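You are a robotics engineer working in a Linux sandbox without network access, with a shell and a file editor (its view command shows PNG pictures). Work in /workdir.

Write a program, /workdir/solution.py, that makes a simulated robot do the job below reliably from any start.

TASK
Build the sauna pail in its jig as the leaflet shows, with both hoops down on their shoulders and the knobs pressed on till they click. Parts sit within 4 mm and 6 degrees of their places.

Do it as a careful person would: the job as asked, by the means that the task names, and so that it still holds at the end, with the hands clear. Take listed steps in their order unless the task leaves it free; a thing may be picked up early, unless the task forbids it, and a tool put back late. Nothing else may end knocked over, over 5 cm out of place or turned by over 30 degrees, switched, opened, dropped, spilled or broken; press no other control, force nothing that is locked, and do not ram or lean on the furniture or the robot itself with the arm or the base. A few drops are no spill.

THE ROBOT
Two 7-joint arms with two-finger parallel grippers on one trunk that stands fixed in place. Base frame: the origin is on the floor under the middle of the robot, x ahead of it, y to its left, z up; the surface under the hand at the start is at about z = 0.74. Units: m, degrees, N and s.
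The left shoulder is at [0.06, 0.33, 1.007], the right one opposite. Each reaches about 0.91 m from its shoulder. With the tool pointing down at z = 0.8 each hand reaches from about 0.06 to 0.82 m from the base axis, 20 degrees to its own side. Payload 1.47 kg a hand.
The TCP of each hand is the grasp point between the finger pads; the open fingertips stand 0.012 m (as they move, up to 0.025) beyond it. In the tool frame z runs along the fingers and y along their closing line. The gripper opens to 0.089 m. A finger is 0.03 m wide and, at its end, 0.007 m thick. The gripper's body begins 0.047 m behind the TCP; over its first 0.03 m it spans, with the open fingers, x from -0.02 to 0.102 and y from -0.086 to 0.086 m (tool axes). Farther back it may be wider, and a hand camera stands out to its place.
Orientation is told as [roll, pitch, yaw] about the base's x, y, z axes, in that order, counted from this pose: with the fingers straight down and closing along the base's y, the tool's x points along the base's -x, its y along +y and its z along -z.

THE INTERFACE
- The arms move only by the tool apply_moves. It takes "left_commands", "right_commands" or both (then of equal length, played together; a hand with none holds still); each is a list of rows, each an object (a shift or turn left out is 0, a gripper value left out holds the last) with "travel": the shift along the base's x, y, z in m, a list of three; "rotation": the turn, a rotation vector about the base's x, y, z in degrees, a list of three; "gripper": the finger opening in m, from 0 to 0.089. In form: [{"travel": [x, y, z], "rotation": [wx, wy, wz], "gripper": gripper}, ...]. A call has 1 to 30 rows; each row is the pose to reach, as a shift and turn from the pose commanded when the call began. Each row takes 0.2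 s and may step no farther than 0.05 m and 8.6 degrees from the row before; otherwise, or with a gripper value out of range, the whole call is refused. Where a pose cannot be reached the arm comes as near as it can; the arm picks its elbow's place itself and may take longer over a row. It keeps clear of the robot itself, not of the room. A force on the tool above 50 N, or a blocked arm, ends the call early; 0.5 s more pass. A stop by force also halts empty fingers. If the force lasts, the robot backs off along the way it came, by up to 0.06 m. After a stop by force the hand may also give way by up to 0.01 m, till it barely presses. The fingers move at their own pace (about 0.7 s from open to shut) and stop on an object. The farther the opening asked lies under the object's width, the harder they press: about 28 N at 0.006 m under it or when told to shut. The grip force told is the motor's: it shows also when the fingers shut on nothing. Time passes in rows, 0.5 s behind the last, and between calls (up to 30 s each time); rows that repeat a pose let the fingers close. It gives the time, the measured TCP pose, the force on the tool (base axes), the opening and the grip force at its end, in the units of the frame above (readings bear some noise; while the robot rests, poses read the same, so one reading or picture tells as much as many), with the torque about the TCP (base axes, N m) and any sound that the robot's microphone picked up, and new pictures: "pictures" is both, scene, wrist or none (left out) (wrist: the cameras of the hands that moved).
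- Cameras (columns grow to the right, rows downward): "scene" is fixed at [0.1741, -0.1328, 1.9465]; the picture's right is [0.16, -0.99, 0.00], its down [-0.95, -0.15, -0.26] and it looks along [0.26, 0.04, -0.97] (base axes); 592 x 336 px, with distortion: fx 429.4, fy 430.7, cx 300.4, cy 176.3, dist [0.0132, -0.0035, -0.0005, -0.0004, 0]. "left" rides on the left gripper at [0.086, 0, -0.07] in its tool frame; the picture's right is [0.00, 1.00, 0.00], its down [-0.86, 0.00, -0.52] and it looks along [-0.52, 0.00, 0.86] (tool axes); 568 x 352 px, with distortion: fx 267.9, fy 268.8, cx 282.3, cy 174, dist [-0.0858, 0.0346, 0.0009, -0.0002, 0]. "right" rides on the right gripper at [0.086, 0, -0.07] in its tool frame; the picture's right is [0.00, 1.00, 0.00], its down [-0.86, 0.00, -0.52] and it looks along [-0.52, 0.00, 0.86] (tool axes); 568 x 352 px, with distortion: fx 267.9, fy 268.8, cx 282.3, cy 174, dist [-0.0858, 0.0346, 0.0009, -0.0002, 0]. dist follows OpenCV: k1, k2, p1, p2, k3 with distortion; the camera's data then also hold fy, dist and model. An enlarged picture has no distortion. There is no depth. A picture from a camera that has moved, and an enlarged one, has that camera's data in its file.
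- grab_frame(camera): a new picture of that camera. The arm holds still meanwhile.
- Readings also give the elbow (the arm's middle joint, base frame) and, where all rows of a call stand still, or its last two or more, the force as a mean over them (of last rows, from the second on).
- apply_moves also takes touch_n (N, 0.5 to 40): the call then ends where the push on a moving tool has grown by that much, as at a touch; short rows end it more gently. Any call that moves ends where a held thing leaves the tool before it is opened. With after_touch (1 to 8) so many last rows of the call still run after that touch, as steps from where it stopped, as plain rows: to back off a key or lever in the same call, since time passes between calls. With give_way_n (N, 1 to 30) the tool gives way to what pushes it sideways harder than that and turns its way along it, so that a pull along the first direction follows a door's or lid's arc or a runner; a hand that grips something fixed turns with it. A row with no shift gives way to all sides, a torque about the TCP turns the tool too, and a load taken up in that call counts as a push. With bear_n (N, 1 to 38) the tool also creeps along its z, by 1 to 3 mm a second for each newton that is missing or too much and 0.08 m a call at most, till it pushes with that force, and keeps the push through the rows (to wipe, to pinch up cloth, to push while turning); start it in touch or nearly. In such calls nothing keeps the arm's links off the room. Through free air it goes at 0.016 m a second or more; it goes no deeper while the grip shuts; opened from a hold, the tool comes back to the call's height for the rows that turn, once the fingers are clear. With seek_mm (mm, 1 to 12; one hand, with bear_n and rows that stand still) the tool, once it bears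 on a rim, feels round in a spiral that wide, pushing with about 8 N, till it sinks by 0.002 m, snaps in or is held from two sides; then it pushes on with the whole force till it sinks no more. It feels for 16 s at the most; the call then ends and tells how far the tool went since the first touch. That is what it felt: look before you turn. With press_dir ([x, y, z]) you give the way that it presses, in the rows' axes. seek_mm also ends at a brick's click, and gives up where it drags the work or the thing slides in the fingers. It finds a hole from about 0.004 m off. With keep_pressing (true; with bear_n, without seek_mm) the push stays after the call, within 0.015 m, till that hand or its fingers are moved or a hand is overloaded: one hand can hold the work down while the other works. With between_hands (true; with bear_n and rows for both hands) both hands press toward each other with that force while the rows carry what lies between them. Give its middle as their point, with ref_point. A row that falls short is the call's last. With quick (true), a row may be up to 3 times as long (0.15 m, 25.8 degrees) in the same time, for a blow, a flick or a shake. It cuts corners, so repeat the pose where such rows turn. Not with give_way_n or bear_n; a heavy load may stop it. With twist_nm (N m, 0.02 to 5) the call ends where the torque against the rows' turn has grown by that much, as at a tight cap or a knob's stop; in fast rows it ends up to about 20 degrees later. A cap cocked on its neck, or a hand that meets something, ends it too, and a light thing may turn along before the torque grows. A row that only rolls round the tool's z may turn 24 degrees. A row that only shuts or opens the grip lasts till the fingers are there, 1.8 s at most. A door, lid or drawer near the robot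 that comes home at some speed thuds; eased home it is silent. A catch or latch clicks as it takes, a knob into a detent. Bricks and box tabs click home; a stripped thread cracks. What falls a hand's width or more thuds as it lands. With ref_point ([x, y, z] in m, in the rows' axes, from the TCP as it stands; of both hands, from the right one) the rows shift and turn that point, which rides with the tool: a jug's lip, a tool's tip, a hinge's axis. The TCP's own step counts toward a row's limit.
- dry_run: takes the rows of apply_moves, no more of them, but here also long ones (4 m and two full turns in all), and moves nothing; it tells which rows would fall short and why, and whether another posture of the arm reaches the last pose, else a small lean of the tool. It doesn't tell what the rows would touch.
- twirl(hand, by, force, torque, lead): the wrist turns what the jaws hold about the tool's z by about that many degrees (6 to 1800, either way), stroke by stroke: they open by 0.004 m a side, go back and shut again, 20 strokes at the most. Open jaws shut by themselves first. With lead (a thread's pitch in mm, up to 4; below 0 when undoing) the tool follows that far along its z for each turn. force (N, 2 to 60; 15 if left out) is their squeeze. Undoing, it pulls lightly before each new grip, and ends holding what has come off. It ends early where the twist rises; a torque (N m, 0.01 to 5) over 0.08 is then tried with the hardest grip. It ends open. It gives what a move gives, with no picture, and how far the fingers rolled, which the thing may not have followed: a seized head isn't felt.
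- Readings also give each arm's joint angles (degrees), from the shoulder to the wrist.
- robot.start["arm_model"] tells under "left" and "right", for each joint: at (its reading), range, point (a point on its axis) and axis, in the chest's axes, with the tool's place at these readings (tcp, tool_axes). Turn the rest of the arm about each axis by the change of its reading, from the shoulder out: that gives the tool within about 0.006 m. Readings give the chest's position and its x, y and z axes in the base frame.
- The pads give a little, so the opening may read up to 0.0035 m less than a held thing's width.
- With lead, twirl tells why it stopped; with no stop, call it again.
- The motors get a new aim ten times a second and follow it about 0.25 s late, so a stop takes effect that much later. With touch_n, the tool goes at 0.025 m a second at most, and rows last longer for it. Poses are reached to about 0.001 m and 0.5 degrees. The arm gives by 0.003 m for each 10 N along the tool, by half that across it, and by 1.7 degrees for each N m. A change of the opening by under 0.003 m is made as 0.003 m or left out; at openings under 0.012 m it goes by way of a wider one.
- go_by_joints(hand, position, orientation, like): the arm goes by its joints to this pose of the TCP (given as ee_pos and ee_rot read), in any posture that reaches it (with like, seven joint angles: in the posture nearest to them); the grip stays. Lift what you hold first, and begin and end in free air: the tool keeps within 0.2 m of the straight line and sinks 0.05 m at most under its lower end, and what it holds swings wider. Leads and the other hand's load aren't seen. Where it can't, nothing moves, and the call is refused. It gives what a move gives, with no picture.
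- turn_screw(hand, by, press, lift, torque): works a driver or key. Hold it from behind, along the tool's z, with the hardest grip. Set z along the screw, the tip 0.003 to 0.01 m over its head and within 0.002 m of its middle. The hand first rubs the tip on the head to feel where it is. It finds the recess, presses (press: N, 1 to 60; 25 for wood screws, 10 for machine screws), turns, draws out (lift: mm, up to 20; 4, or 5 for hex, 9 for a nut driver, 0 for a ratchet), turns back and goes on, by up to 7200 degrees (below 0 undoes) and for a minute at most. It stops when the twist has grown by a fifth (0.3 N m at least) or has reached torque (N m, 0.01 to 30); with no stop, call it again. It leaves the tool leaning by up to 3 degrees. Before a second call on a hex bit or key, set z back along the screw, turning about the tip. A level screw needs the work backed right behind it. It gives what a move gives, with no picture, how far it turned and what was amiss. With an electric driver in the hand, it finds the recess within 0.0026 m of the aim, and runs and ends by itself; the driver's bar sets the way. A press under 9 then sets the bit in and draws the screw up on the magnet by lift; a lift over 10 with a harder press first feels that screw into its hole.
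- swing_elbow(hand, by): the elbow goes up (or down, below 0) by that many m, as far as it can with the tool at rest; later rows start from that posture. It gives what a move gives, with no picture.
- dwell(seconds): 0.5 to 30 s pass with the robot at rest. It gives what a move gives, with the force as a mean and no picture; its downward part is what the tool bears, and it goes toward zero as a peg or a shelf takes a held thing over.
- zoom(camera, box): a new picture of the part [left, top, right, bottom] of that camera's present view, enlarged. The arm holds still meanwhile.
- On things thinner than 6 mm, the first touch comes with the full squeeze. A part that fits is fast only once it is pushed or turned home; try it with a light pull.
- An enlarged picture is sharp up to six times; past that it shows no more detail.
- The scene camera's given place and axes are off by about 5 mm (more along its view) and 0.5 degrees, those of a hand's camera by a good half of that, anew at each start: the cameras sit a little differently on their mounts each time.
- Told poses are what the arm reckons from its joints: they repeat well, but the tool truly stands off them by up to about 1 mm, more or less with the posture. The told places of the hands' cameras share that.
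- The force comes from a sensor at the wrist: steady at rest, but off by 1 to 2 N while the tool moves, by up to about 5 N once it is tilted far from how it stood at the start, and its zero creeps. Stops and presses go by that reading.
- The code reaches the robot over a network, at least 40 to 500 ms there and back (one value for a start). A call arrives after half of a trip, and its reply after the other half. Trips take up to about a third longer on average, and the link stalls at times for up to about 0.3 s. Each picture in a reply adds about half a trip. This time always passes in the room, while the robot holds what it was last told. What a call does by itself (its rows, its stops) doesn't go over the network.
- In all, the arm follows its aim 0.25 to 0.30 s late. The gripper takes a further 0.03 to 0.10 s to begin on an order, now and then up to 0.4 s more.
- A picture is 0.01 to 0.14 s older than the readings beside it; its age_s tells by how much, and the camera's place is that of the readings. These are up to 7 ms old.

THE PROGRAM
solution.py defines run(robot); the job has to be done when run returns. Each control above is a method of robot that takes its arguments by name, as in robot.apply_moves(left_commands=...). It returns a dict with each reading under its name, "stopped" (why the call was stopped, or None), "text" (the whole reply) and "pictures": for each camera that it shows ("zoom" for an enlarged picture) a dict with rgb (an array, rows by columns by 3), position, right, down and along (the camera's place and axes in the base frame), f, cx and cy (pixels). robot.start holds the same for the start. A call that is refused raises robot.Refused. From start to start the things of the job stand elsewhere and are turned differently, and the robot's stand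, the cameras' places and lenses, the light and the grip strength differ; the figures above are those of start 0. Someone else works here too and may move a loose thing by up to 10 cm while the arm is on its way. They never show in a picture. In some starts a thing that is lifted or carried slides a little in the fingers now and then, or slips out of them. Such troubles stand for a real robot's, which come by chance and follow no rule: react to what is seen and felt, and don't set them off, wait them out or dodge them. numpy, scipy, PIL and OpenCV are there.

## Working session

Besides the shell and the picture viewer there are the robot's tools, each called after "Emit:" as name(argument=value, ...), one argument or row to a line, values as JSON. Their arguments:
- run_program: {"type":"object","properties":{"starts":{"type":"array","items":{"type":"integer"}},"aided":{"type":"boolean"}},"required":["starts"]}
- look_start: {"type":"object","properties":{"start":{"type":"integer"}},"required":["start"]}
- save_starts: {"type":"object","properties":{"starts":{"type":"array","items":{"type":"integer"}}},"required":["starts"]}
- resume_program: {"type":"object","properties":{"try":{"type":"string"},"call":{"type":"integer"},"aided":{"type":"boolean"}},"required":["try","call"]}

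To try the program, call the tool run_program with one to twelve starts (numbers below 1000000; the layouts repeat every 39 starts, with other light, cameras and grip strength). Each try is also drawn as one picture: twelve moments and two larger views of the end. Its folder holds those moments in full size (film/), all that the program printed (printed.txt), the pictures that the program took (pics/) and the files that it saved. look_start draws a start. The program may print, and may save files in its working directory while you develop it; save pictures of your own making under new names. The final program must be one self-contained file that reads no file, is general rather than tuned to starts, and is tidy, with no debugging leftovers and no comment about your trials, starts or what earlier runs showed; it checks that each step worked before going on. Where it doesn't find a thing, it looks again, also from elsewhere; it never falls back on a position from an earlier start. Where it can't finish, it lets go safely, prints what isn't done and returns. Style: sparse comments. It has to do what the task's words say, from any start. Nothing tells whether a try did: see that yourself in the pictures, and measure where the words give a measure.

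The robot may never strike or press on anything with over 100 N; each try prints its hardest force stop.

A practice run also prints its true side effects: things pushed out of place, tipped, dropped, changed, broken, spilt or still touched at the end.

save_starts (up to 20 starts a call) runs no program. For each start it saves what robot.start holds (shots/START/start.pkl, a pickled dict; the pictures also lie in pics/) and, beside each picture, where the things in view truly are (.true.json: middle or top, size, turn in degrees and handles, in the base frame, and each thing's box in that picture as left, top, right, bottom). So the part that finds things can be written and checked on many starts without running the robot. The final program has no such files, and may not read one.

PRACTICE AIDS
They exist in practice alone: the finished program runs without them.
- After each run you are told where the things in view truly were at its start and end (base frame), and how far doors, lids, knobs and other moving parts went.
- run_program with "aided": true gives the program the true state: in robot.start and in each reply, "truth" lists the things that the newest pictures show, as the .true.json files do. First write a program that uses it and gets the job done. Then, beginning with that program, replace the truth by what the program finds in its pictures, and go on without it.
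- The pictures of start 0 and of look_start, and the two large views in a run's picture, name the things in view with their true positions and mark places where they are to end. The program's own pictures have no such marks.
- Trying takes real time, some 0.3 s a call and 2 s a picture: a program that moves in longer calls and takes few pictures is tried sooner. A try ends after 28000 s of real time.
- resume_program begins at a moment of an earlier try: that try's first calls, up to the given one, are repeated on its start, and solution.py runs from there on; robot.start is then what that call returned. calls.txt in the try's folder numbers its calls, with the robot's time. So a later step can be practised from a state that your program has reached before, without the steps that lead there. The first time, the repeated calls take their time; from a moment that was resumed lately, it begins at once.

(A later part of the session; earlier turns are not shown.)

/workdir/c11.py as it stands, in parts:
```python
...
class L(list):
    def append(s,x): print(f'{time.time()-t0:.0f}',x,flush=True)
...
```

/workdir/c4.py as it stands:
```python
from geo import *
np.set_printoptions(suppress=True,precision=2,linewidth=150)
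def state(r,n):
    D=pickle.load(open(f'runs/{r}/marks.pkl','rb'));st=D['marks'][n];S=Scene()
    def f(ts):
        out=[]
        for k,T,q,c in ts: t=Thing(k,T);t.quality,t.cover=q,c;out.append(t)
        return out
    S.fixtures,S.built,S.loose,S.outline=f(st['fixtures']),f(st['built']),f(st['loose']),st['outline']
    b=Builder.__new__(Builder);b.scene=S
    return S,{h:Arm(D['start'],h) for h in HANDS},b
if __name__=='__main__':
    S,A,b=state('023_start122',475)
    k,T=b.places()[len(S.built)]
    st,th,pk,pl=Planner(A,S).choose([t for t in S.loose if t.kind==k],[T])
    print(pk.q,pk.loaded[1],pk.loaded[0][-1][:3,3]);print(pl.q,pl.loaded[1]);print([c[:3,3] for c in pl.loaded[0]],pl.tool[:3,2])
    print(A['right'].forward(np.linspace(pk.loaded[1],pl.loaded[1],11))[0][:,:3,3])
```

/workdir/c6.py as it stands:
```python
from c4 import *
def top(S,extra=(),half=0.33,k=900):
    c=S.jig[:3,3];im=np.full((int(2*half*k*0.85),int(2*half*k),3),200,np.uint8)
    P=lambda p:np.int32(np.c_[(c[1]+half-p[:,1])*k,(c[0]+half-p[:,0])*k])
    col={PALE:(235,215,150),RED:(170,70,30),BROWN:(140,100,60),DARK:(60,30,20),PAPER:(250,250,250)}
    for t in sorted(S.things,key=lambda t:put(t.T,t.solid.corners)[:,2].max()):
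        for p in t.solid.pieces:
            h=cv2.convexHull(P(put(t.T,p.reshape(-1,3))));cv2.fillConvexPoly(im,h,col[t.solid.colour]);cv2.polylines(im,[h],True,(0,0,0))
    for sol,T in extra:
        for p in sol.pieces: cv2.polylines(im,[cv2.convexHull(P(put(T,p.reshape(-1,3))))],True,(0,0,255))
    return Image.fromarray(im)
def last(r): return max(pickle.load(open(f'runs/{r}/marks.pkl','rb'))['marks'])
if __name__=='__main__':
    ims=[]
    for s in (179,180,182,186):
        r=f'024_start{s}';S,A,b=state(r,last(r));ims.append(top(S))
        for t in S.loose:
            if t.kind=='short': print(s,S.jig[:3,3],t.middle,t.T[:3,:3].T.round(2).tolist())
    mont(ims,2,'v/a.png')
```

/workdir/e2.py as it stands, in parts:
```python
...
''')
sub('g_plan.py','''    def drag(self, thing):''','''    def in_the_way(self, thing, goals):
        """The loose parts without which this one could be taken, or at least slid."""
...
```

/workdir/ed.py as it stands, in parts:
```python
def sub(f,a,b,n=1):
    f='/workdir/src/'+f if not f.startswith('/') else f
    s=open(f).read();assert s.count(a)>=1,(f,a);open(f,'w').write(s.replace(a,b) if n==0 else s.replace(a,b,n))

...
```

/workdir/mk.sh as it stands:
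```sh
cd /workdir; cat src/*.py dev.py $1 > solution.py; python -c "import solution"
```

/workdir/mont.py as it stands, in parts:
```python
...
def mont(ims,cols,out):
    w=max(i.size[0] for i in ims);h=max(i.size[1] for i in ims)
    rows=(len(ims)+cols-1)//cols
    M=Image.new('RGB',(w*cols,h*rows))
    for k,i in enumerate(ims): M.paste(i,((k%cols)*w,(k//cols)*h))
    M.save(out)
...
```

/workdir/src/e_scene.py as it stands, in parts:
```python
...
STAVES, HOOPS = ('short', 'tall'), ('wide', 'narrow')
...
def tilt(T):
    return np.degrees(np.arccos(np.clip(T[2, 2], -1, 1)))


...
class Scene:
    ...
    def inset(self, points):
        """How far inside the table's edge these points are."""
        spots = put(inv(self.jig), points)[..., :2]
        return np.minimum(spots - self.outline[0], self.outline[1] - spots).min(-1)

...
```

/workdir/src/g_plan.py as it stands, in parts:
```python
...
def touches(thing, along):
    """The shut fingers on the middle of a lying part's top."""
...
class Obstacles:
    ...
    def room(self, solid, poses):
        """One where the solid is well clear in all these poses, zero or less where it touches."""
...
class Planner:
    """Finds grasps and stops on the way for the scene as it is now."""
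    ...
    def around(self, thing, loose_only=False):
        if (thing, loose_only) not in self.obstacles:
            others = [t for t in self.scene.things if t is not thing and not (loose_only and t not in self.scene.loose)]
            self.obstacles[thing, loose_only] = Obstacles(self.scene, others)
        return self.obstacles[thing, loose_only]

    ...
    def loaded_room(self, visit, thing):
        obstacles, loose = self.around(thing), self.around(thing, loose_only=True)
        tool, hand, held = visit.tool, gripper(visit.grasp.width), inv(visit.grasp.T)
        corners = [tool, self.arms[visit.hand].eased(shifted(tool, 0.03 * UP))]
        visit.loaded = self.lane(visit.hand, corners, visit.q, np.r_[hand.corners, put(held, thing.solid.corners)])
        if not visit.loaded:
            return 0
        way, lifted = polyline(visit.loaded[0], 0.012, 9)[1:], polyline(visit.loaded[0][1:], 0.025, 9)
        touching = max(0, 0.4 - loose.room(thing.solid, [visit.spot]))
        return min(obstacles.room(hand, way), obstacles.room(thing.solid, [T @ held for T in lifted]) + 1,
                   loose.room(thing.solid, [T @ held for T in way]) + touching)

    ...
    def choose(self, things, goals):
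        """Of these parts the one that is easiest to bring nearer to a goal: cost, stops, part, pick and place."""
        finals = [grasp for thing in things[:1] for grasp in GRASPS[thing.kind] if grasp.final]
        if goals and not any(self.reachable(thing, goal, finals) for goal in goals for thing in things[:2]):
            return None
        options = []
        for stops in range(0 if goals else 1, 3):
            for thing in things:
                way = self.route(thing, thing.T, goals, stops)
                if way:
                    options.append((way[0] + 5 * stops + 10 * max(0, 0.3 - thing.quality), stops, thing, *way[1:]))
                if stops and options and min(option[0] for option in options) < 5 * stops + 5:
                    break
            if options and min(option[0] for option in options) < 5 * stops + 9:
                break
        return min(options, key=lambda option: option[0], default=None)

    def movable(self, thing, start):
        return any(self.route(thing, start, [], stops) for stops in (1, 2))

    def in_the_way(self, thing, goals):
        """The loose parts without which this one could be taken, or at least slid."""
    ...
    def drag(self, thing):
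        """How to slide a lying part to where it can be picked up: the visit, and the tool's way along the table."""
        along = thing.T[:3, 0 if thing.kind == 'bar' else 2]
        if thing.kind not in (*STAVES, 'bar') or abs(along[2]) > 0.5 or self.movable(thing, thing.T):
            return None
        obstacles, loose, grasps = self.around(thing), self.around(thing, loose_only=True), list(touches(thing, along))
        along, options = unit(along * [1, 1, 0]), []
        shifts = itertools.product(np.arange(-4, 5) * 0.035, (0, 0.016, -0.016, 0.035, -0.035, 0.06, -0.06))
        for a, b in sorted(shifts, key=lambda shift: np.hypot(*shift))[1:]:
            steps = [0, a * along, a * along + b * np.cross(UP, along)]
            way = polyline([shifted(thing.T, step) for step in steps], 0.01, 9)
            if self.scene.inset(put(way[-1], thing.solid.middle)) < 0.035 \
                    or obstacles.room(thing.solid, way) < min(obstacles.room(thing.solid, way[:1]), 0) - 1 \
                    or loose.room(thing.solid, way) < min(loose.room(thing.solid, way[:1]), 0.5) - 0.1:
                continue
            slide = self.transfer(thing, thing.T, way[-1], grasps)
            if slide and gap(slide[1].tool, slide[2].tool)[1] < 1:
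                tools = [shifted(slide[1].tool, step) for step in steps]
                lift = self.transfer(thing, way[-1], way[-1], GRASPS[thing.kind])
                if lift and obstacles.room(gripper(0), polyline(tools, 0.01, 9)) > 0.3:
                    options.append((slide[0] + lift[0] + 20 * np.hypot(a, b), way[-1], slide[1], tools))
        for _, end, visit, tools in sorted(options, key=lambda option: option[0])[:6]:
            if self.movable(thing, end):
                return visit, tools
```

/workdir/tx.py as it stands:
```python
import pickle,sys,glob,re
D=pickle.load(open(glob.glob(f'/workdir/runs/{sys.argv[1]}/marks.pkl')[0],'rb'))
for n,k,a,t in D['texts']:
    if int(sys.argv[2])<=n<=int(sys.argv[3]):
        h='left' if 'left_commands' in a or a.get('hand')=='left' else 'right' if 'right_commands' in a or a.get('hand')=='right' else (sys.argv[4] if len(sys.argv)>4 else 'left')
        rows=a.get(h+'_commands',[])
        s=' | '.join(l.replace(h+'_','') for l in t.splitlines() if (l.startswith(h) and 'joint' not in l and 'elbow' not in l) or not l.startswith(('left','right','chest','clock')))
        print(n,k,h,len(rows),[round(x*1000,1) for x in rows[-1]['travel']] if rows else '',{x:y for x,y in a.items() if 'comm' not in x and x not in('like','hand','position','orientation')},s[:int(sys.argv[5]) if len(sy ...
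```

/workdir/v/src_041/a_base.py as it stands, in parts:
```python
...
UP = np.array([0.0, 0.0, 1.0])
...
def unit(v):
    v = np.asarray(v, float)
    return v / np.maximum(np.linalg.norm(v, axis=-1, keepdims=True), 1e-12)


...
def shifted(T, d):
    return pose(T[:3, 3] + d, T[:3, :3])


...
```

View /workdir/runs/042_start335/film.png

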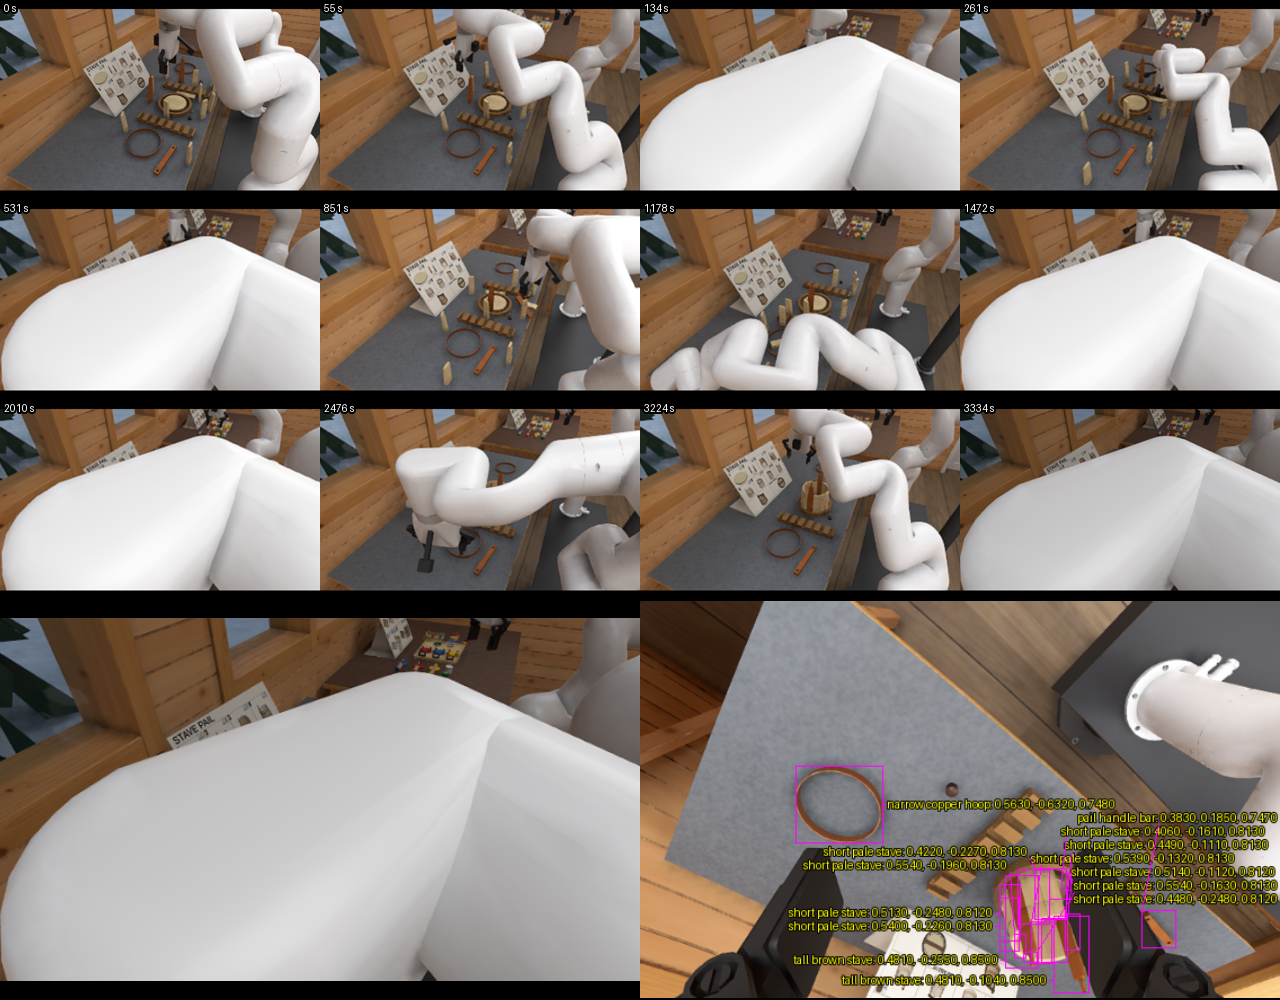

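```bash
cd /workdir && sed -n 31,44p runs/042_start335/dev.txt | cut -c1-700; python tx.py 042_start335 260 266 right 200; python tx.py 042_start335 368 380 right 200; OMP_NUM_THREADS=1 python - <<'E'
from c6 import *
L=[l for l in log('042_start335') if 'pic' in l]
seen={}
for l in L:
    if 250<l['n']<480:
        for t in l['truth'] or []:
            if 'stave' in t['name'] and t.get('tilt',0)>5:
                k=(t['name'][:5],tuple(np.round(t['centre'],2)),t['tilt']);seen.setdefault(k,[]).append(l['n'])
for k,v in seen.items(): print(k,v[0],v[-1],len(v))
ims=[top(state('042_start335',n)[0]) for n in (251,364,479)]
P=[l for l in L if l['n'] in (268,269,270) or 364<l['n']<386]
print([l['n'] for l in P])
mont(ims+[Image.fromarray(l['pic']['rgb']) for l in P][:6],3,'v/a.png')
E
```

```text
@251  short stops 0 right [ 0.647 -0.449  0.802] tilt 0 tool 20 20 w 12 0.1 1.0 1.9 to [ 0.51  -0.118  0.75 ]
  pick 0.76 2.94 [0.0014 0.2416]
  grip 0.0112 [-0.31 -0.19 -0.23] [0.0005 0.5581]
Looking again: stopped (right hand): the held thing left the tool; the commanded pose is now the measured one.
@265 stock dropping tall 0.02467276676800908 -4.6336065364881565
missing ['short']
stock 1 built; missing ['short'] [('short', [0.52, -0.293, 0.746], 94, 0.51, 2.93), ('short', [0.375, -0.283, 0.75], 88, 0.58, 2.86), ('tall', [0.365, -0.243, 0.751], 98, 0.61, 3.03)]
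@364  @364  drag short right [-0.069  0.012]
  pick 0.8 2.92 [0.0024 4.0573]
@376  short stops 2 right [ 0.307 -0.271  0.749] tilt 89 tool 19 18 w 36 2.5 0.1 19.1 to [0.582 0.14  0.74 ]
Looking again: something has turned up.
@380 stock missing ['short']
stock 1 built; missing ['short'] [('short', [0.521, -0.294, 0.746], 94, 0.51, 2.94), ('short', [0.307, -0.271, 0.749], 88, 0.59, 2.25), ('tall', [0.304, -0.223, 0.751], 98, 0.59, 2.78)]
@479  @479  in the way of short [('short', [0.66, -0.24, 0.8])]
260 apply_moves right 1 [0.1, 0.3, 0.6] {} ee_pos: [0.6534, -0.4443, 0.8668] | ee_rot: [1.5, 19.7, 74.2] | ft_force: [-0.2, -0.2, -0.5] | wrist_torque: [-0.01, 0.0, 0.0] | grip_width: 0.0413 | finger_force: 0.1
261 apply_moves right 1 [-0.2, 0.0, -0.7] {} ee_pos: [0.6533, -0.4442, 0.8666] | ee_rot: [1.2, 20.1, 73.6] | ft_force: [-0.3, -0.1, -0.3] | wrist_torque: [-0.01, -0.01, 0.02] | grip_width: 0.0413 | finger_force: 0.1
262 apply_moves right 1 [0.0, 0.0, 0.0] {} ee_pos: [0.6535, -0.4441, 0.8658] | ee_rot: [1.2, 20.1, 73.6] | ft_force: [-0.4, -0.3, -0.1] | mean force: [-0.31, -0.19, -0.23] | wrist_torque: [0.03, -0.03, 0.01] | grip_width: 0.0112 | finger_force
263 apply_moves right 6 [-0.3, -0.2, 30.3] {} ee_pos: [0.6532, -0.4442, 0.8963] | ee_rot: [2.0, 20.1, 74.4] | ft_force: [-0.2, -0.3, -0.7] | wrist_torque: [0.02, 0.01, 0.0] | grip_width: 0.0112 | finger_force: 28.3
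264 apply_moves right 10 [-5.6, 2.3, 230.0] {} ee_pos: [0.6473, -0.4421, 1.1264] | ee_rot: [-1.3, 19.7, 73.3] | ft_force: [-0.4, -0.1, -0.6] | wrist_torque: [-0.03, -0.02, 0.01] | grip_width: 0.0112 | finger_force: 28.4
265 go_by_joints right 0  {} ee_pos: [0.6038, -0.2637, 1.1153] | ee_rot: [0.3, 19.7, -150.3] | ft_force: [-0.1, -0.3, -0.6] | wrist_torque: [0.04, -0.01, 0.01] | grip_width: 0.0 | finger_force: 16.4 | heard: thud | stopped (right
266 apply_moves right 1 [0.0, 0.0, 0.0] {} ee_pos: [0.6037, -0.2634, 1.1154] | ee_rot: [0.4, 19.7, -150.3] | ft_force: [-0.3, 0.0, -0.2] | mean force: [-0.3, -0.01, -0.21] | wrist_torque: [-0.02, -0.04, -0.02] | grip_width: 0.0889 | finger_for
368 apply_moves right 7 [-0.5, -0.2, -196.1] {} ee_pos: [0.3756, -0.2791, 0.8312] | ee_rot: [-0.1, 15.3, 79.7] | ft_force: [-0.6, -0.4, -0.3] | wrist_torque: [0.05, -0.06, 0.04] | grip_width: 0.0347 | finger_force: 0.1
369 dwell right 0  {'seconds': 0.5} ee_pos: [0.3755, -0.279, 0.8316] | ee_rot: [-0.2, 15.2, 79.8] | ft_force: [-0.6, -0.5, -0.2] | mean force: [-0.52, -0.49, -0.29] | wrist_torque: [0.07, -0.06, 0.04] | grip_width: 0.0347 | finger_force
370 grab_frame right 0  {'camera': 'right'} taken
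371 apply_moves right 1 [0.0, 0.0, 0.0] {} ee_pos: [0.3756, -0.279, 0.8317] | ee_rot: [-0.2, 15.2, 79.8] | ft_force: [-0.6, -0.6, -0.3] | mean force: [-0.53, -0.51, -0.3] | wrist_torque: [0.07, -0.06, 0.03] | grip_width: 0.0 | finger_force: 22
372 apply_moves right 16 [-0.7, -10.7, -56.9] {'touch_n': 3} ee_pos: [0.3749, -0.2901, 0.7819] | ee_rot: [0.6, 18.7, 80.4] | ft_force: [-0.7, -0.5, 0.6] | wrist_torque: [0.05, -0.05, 0.03] | grip_width: 0.0 | finger_force: 22.6 | stopped in row 16 (right hand):
373 apply_moves right 19 [-68.9, 12.2, 0.0] {'bear_n': 5, 'press_dir': [0, 0, -1]} ee_pos: [0.3081, -0.2772, 0.782] | ee_rot: [0.6, 18.7, 80.4] | ft_force: [0.7, -0.3, 4.1] | wrist_torque: [0.1, -0.03, 0.01] | grip_width: 0.0 | finger_force: 22.5
374 apply_moves right 7 [0.0, 0.0, 60.0] {} ee_pos: [0.3066, -0.2775, 0.8399] | ee_rot: [0.8, 18.8, 80.5] | ft_force: [-0.7, -0.8, -0.8] | wrist_torque: [0.07, -0.07, 0.03] | grip_width: 0.0 | finger_force: 22.2
375 apply_moves right 1 [0.0, 0.0, 0.0] {} ee_pos: [0.3063, -0.2776, 0.8399] | ee_rot: [0.8, 18.8, 80.5] | ft_force: [-0.6, -0.3, -0.7] | mean force: [-0.61, -0.43, -0.69] | wrist_torque: [0.01, -0.05, 0.03] | grip_width: 0.0598 | finger_force
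376 grab_frame right 0  {'camera': 'right'} taken
377 apply_moves right 9 [0.0, 0.0, 185.3] {} ee_pos: [0.3063, -0.2773, 1.025] | ee_rot: [0.8, 18.8, 80.5] | ft_force: [-0.4, -0.5, -0.6] | mean force: [-0.55, -0.52, -0.36] | wrist_torque: [0.05, -0.03, 0.03] | grip_width: 0.0598 | finger_force:
378 go_by_joints right 0  {} ee_pos: [0.3145, -0.2758, 1.028] | ee_rot: [-2.7, -18.8, 171.1] | ft_force: [-0.6, -0.3, -0.4] | wrist_torque: [0.03, -0.04, -0.01] | grip_width: 0.0598 | finger_force: 0.1
379 dwell right 0  {'seconds': 0.5} ee_pos: [0.3144, -0.2758, 1.0279] | ee_rot: [-2.6, -18.8, 171.0] | ft_force: [-0.6, -0.2, -0.5] | mean force: [-0.54, -0.26, -0.44] | wrist_torque: [0.03, -0.04, -0.01] | grip_width: 0.0598 | finger_f
380 grab_frame right 0  {'camera': 'right'} taken
('short', (np.float64(0.38), np.float64(-0.28), np.float64(0.75)), 88) 254 370 36
('short', (np.float64(0.52), np.float64(-0.29), np.float64(0.75)), 94) 269 479 68
('tall ', (np.float64(0.36), np.float64(-0.24), np.float64(0.75)), 98) 269 370 34
('short', (np.float64(0.03), np.float64(-0.2), np.float64(0.05)), 94) 269 479 68
('short', (np.float64(0.31), np.float64(-0.27), np.float64(0.75)), 88) 376 479 34
('tall ', (np.float64(0.3), np.float64(-0.22), np.float64(0.75)), 98) 376 479 34
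[269, 367, 370, 376, 380, 384]
```

View /workdir/v/a.png

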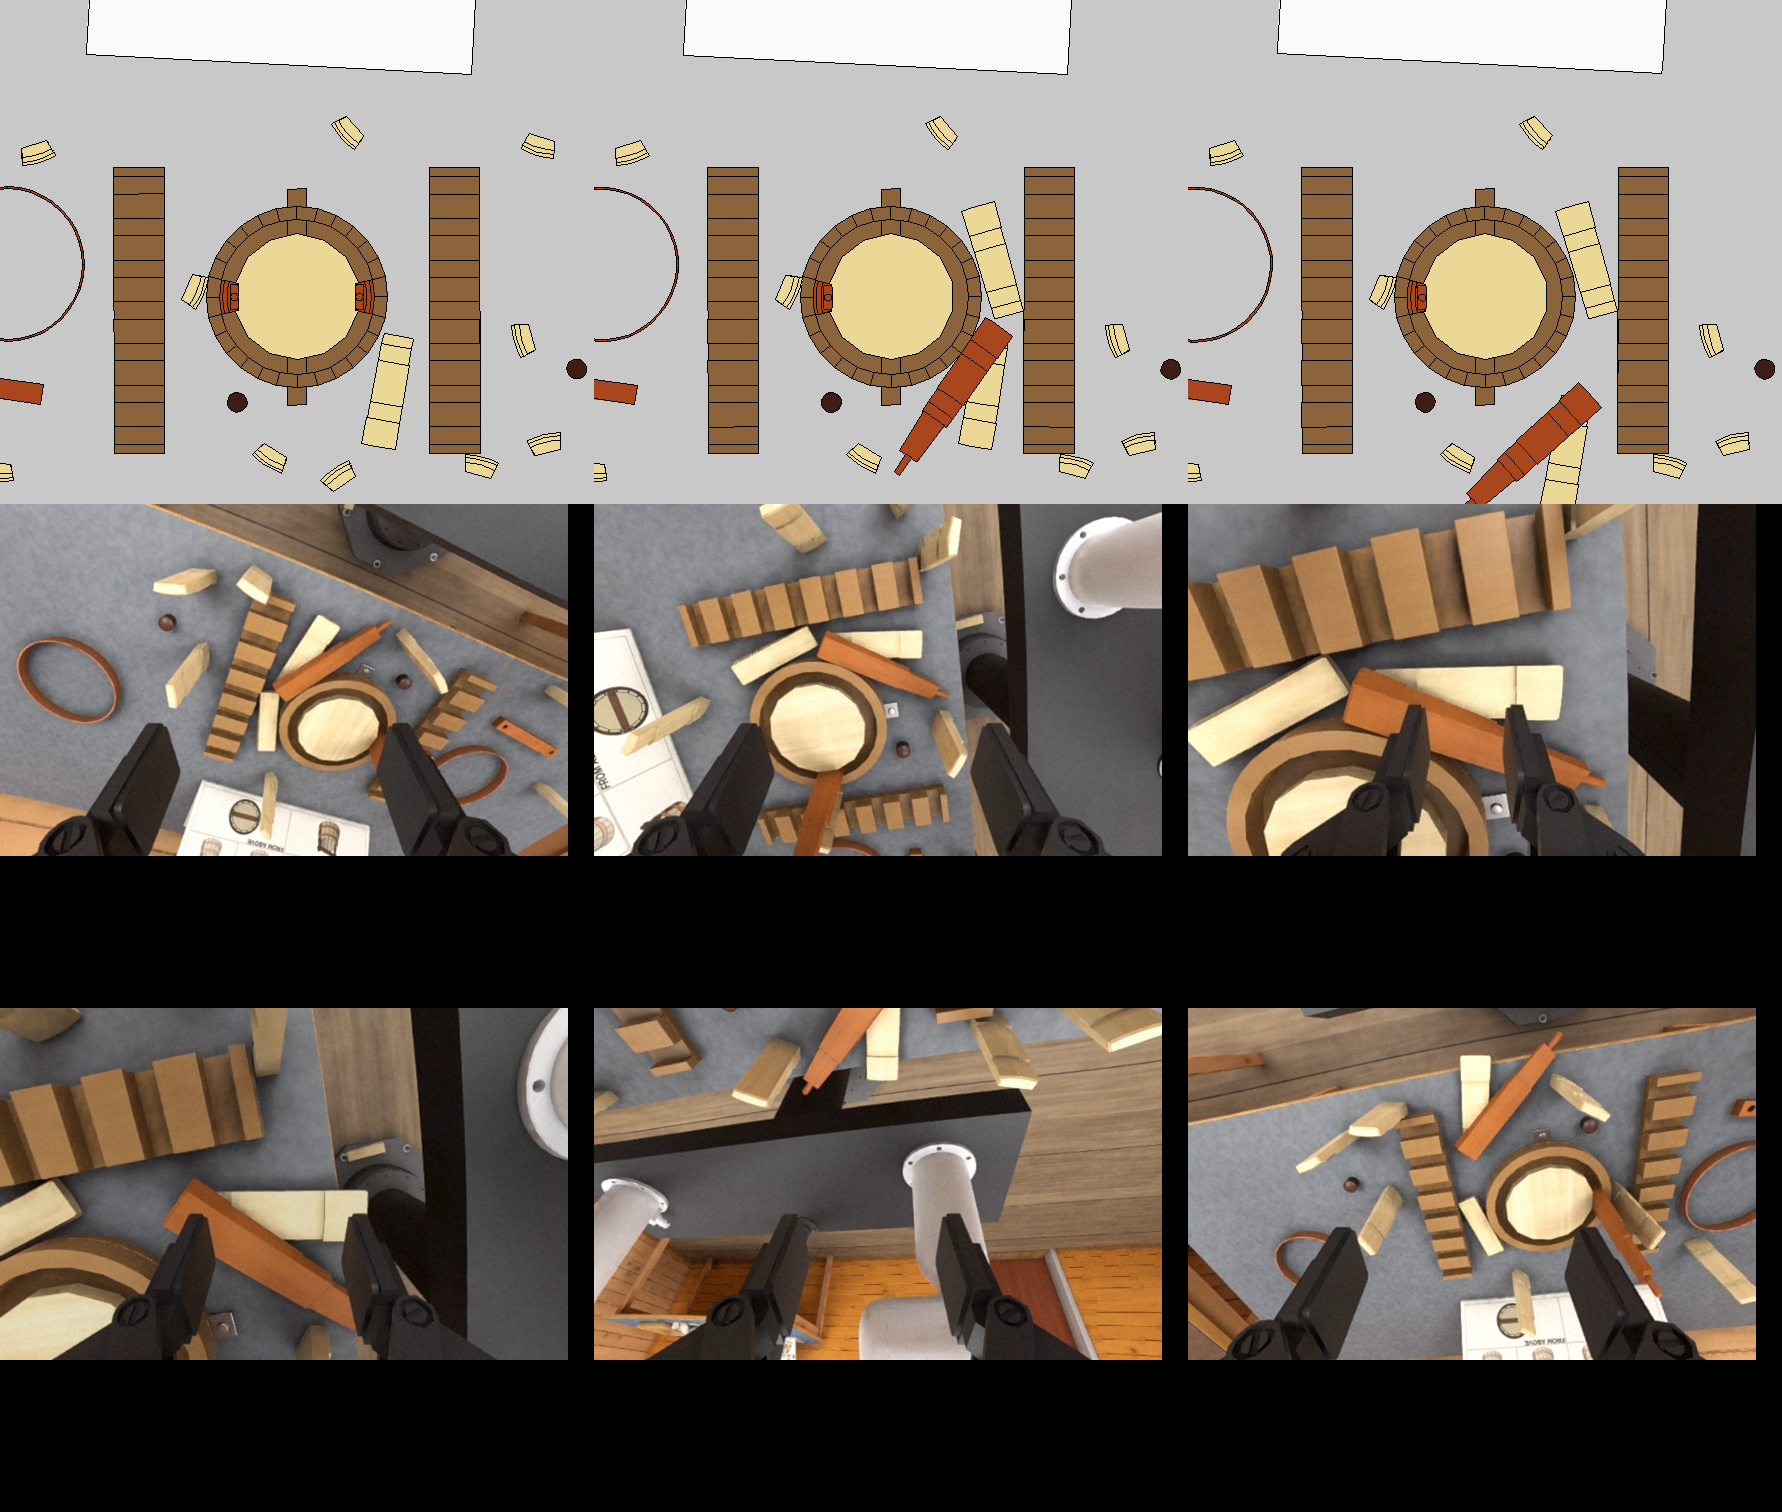

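```bash
cd /workdir && for d in runs/*; do [ -f $d/dev.txt ] || continue; n=$(grep -c "held thing left\|slipped out" $d/dev.txt); m=$(grep -c "is in sight" $d/dev.txt); k=$(grep -c "^  grip" $d/dev.txt); if [ $n -gt 0 -o $m -gt 0 ]; then echo "$(basename $d) slips $n picks $k lost $m $(tail -1 $d/dev.txt | cut -c1-60)"; fi; done; ls runs/*/dev.txt | wc -l; for d in runs/*; do [ -f $d/dev.txt ] && [ $(grep -c "^  grip" $d/dev.txt) -ge 12 ] && echo x; done | wc -l
```

```text
022_start60 slips 1 picks 20 lost 0 The pail is built.
022_start61 slips 6 picks 21 lost 0 Not in place: short stave, short stave, short stave, wide ho
023_start122 slips 1 picks 23 lost 0 The pail is built.
024_start173 slips 1 picks 29 lost 0 The pail is built.
024_start180 slips 1 picks 15 lost 0 Not in place: short stave, wide hoop, narrow hoop, handle ba
028_start196 slips 0 picks 18 lost 6 Not in place: short stave, wide hoop, narrow hoop, handle ba
028_start218 slips 2 picks 26 lost 0 The pail is built.
028_start220 slips 1 picks 24 lost 0 The pail is built.
030_start272 slips 2 picks 27 lost 0 The pail is built.
038_start277 slips 0 picks 27 lost 5 Not in place: wide hoop, knob.
042_start331 slips 1 picks 22 lost 0 The pail is built.
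042_start335 slips 4 picks 28 lost 6 Not in place: short stave, wide hoop, narrow hoop, handle ba
68
57
```

```bash
cd /workdir && export OMP_NUM_THREADS=1; python - <<'E'
from ed import *
sub('g_plan.py',"""                if way:
                    options.append((way[0] + 5 * stops + 10 * max(0, 0.3 - thing.quality), stops, thing, *way[1:]))
""","""                if way:
                    doubt, brink = max(0, 0.3 - thing.quality), max(0, 0.12 - self.scene.inset(thing.middle))
                    options.append((way[0] + 5 * stops + 10 * doubt - 15 * brink, stops, thing, *way[1:]))
""")
sub('g_plan.py','''        """Of these parts the one that is easiest to bring nearer to a goal: cost, stops, part, pick and place."""
''','''        """Of these parts the one that is easiest to bring nearer to a goal: cost, stops, part, pick and place.

        Those that could be knocked off the table go early.
        """
''')
sub('g_plan.py',"""        if thing.kind not in (*STAVES, 'bar') or abs(along[2]) > 0.5 or self.movable(thing, thing.T):
            return None
        obstacles, loose, grasps = self.around(thing), self.around(thing, loose_only=True), list(touches(thing, along))
        along, options = unit(along * [1, 1, 0]), []
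""","""        obstacles, loose = self.around(thing), self.around(thing, loose_only=True)
        buried = loose.room(thing.solid, [shifted(thing.T, 0.01 * UP)]) < -1
        if thing.kind not in (*STAVES, 'bar') or abs(along[2]) > 0.5 or buried or self.movable(thing, thing.T):
            return None
        grasps, along, options = list(touches(thing, along)), unit(along * [1, 1, 0]), []
""")
E
cat t8.py; python - <<'E'
from c4 import *
S,A,b=state('042_start335',364)
for t in S.loose:
    if tilt(t.T)>20:
        P=Planner(A,S);print(t.kind,t.middle,P.around(t,True).room(t.solid,[shifted(t.T,0.01*UP)]),bool(P.drag(t)),P.movable(t,t.T),[(o.kind,o.middle) for o in P.in_the_way(t,[])])
E
```

```text
from c6 import *
def scene_of(s):
    fx,lo,out,off=pickle.load(open(f'v/scene{s}.pkl','rb'));S=Scene();S.outline=out
    S.fixtures=[Thing(k,T) for k,T in fx];S.loose=[Thing(k,T) for k,T in lo]
    for t in S.loose: t.quality=0.4
    return S
st=pickle.load(open('shots/3/start.pkl','rb'));arms0={h:Arm(st,h) for h in HANDS}
class Sim(Builder):
    def __init__(s,S,A):
        s.scene=S;s.rig=type('R',(),{})();s.rig.arm=A;s.out=[]
    def move_on(s,things,goals,shun=None,dearest=np.inf):
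        t0=time.time();c=Planner(s.rig.arm,s.scene,shun).choose(things,goals);dt=time.time()-t0
        if not c or c[0]>dearest:
            if dearest==np.inf or dt>5: s.out.append(f'no({dt:.0f}s)')
            return False
        _,n,t,a,b=c
        if n or a.cost>3 or b.cost>5: s.out.append(f'{t.kind[0]}{len(s.scene.built)}:{n}{"R" if shun else ""}{a.hand[0]}/t{tilt(t.T):.0f}/g{180-tilt(a.tool):.0f},{180-tilt(b.tool):.0f}/{a.cost:.0f},{b.cost:.0f}/{c[0]:.0f}/{((b.spot-s.scene.jig)[:2,3]*1000).round().astype(int) if n else ""}{dt:.0f}s')
        t.T=b.rest
        if not n: s.scene.loose.remove(t);s.scene.built.append(t);return b
    def drag(s,things):
        for t in things:
            t0=time.time();p=Planner(s.rig.arm,s.scene).drag(t)
            if p: t.T=shifted(t.T,(p[1][-1]-p[1][0])[:3,3]);s.out.append(f'drag({time.time()-t0:.0f}s)');return True
import io
def sim(r):
    if r.isdigit(): S,A=scene_of(r),arms0
    else: S,A,_=state(r,sorted(pickle.load(open(f'runs/{r}/marks.pkl','rb'))['marks'])[1])
    b=Sim(S,A);t0=time.time()
    try:
        for k,T in b.places():
            with contextlib.redirect_stdout(io.StringIO()): b.fetch(k,[S.jig@pose([0,0,0.131]) if k in HOOPS else T])
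            S.built[-1].T=T
    except Mishap as m: b.out.append(f'FAIL {m}');top(S).save(f'v/fail{r}.png')
    print(r,int(r.split('start')[-1])%39,S.jig[:2,3].round(2),f'{time.time()-t0:.0f}s',' '.join(b.out),flush=True)
if __name__=='__main__':
    for s in sys.argv[1:]: sim(s)
short [ 0.52 -0.29  0.75] 1.0 False False [('short', array([ 0.66, -0.24,  0.8 ]))]
short [ 0.38 -0.28  0.75] -2.260040840618399 False False [('tall', array([ 0.37, -0.24,  0.75]))]
tall [ 0.37 -0.24  0.75] 1.0 False True []
```

```bash
cd /workdir && export OMP_NUM_THREADS=1; (python t8.py $(ls runs | grep "^041") > v/s1.txt 2>&1 &  python t8.py $(ls runs | grep "^037") > v/s2.txt 2>&1; wait); cut -c1-200 v/s1.txt v/s2.txt; sh mk.sh
```

```text
041_start315 3 [0.43 0.02] 7s 
041_start320 8 [ 0.43 -0.03] 13s 
041_start321 9 [ 0.53 -0.03] 7s 
041_start324 12 [ 0.43 -0.13] 12s s12:1r/t88/g34,54/0,1/8/[   8 -206]1s s13:1r/t78/g35,54/1,1/9/[   8 -206]1s
041_start326 14 [ 0.43 -0.03] 10s 
041_start327 15 [ 0.43 -0.18] 6s 
041_start329 17 [ 0.58 -0.03] 17s s13:2r/t94/g16,16/0,0/16/[ -60 -238]4s s13:1r/t94/g51,42/1,1/9/[-131 -206]1s
037_start274 1 [ 0.48 -0.13] 20s t0:1l/t82/g40,42/1,1/10/[101 207]2s s13:2l/t89/g19,20/0,0/17/[-162  267]5s s13:1l/t90/g45,45/1,1/8/[-94 260]2s
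037_start275 2 [ 0.48 -0.13] 9s s13:1l/t94/g52,42/1,1/9/[-131  146]1s
037_start278 5 [ 0.43 -0.08] 14s s13:1r/t88/g46,42/1,1/10/[-131  145]2s
037_start283 10 [ 0.48 -0.08] 11s t1:1r/t93/g51,42/1,1/10/[102 204]1s
037_start284 11 [ 0.53 -0.03] 11s s13:1l/t88/g46,42/1,1/9/[-142  147]2s
037_start298 25 [ 0.48 -0.13] 21s no(0s) drag(7s) t1:2r/t83/g32,18/7,0/23/[ 251 -389]4s t1:1r/t88/g46,42/1,1/9/[ -66 -120]1s
037_start299 26 [ 0.58 -0.13] 20s s11:1r/t0/g15,15/0,0/9/[  72 -128]1s s12:1r/t90/g48,42/1,1/10/[-25 300]1s s13:2r/t88/g19,18/0,0/16/[ 43 300]5s s13:1r/t88/g46,42/1,1/9/[-160 -145]1s
```

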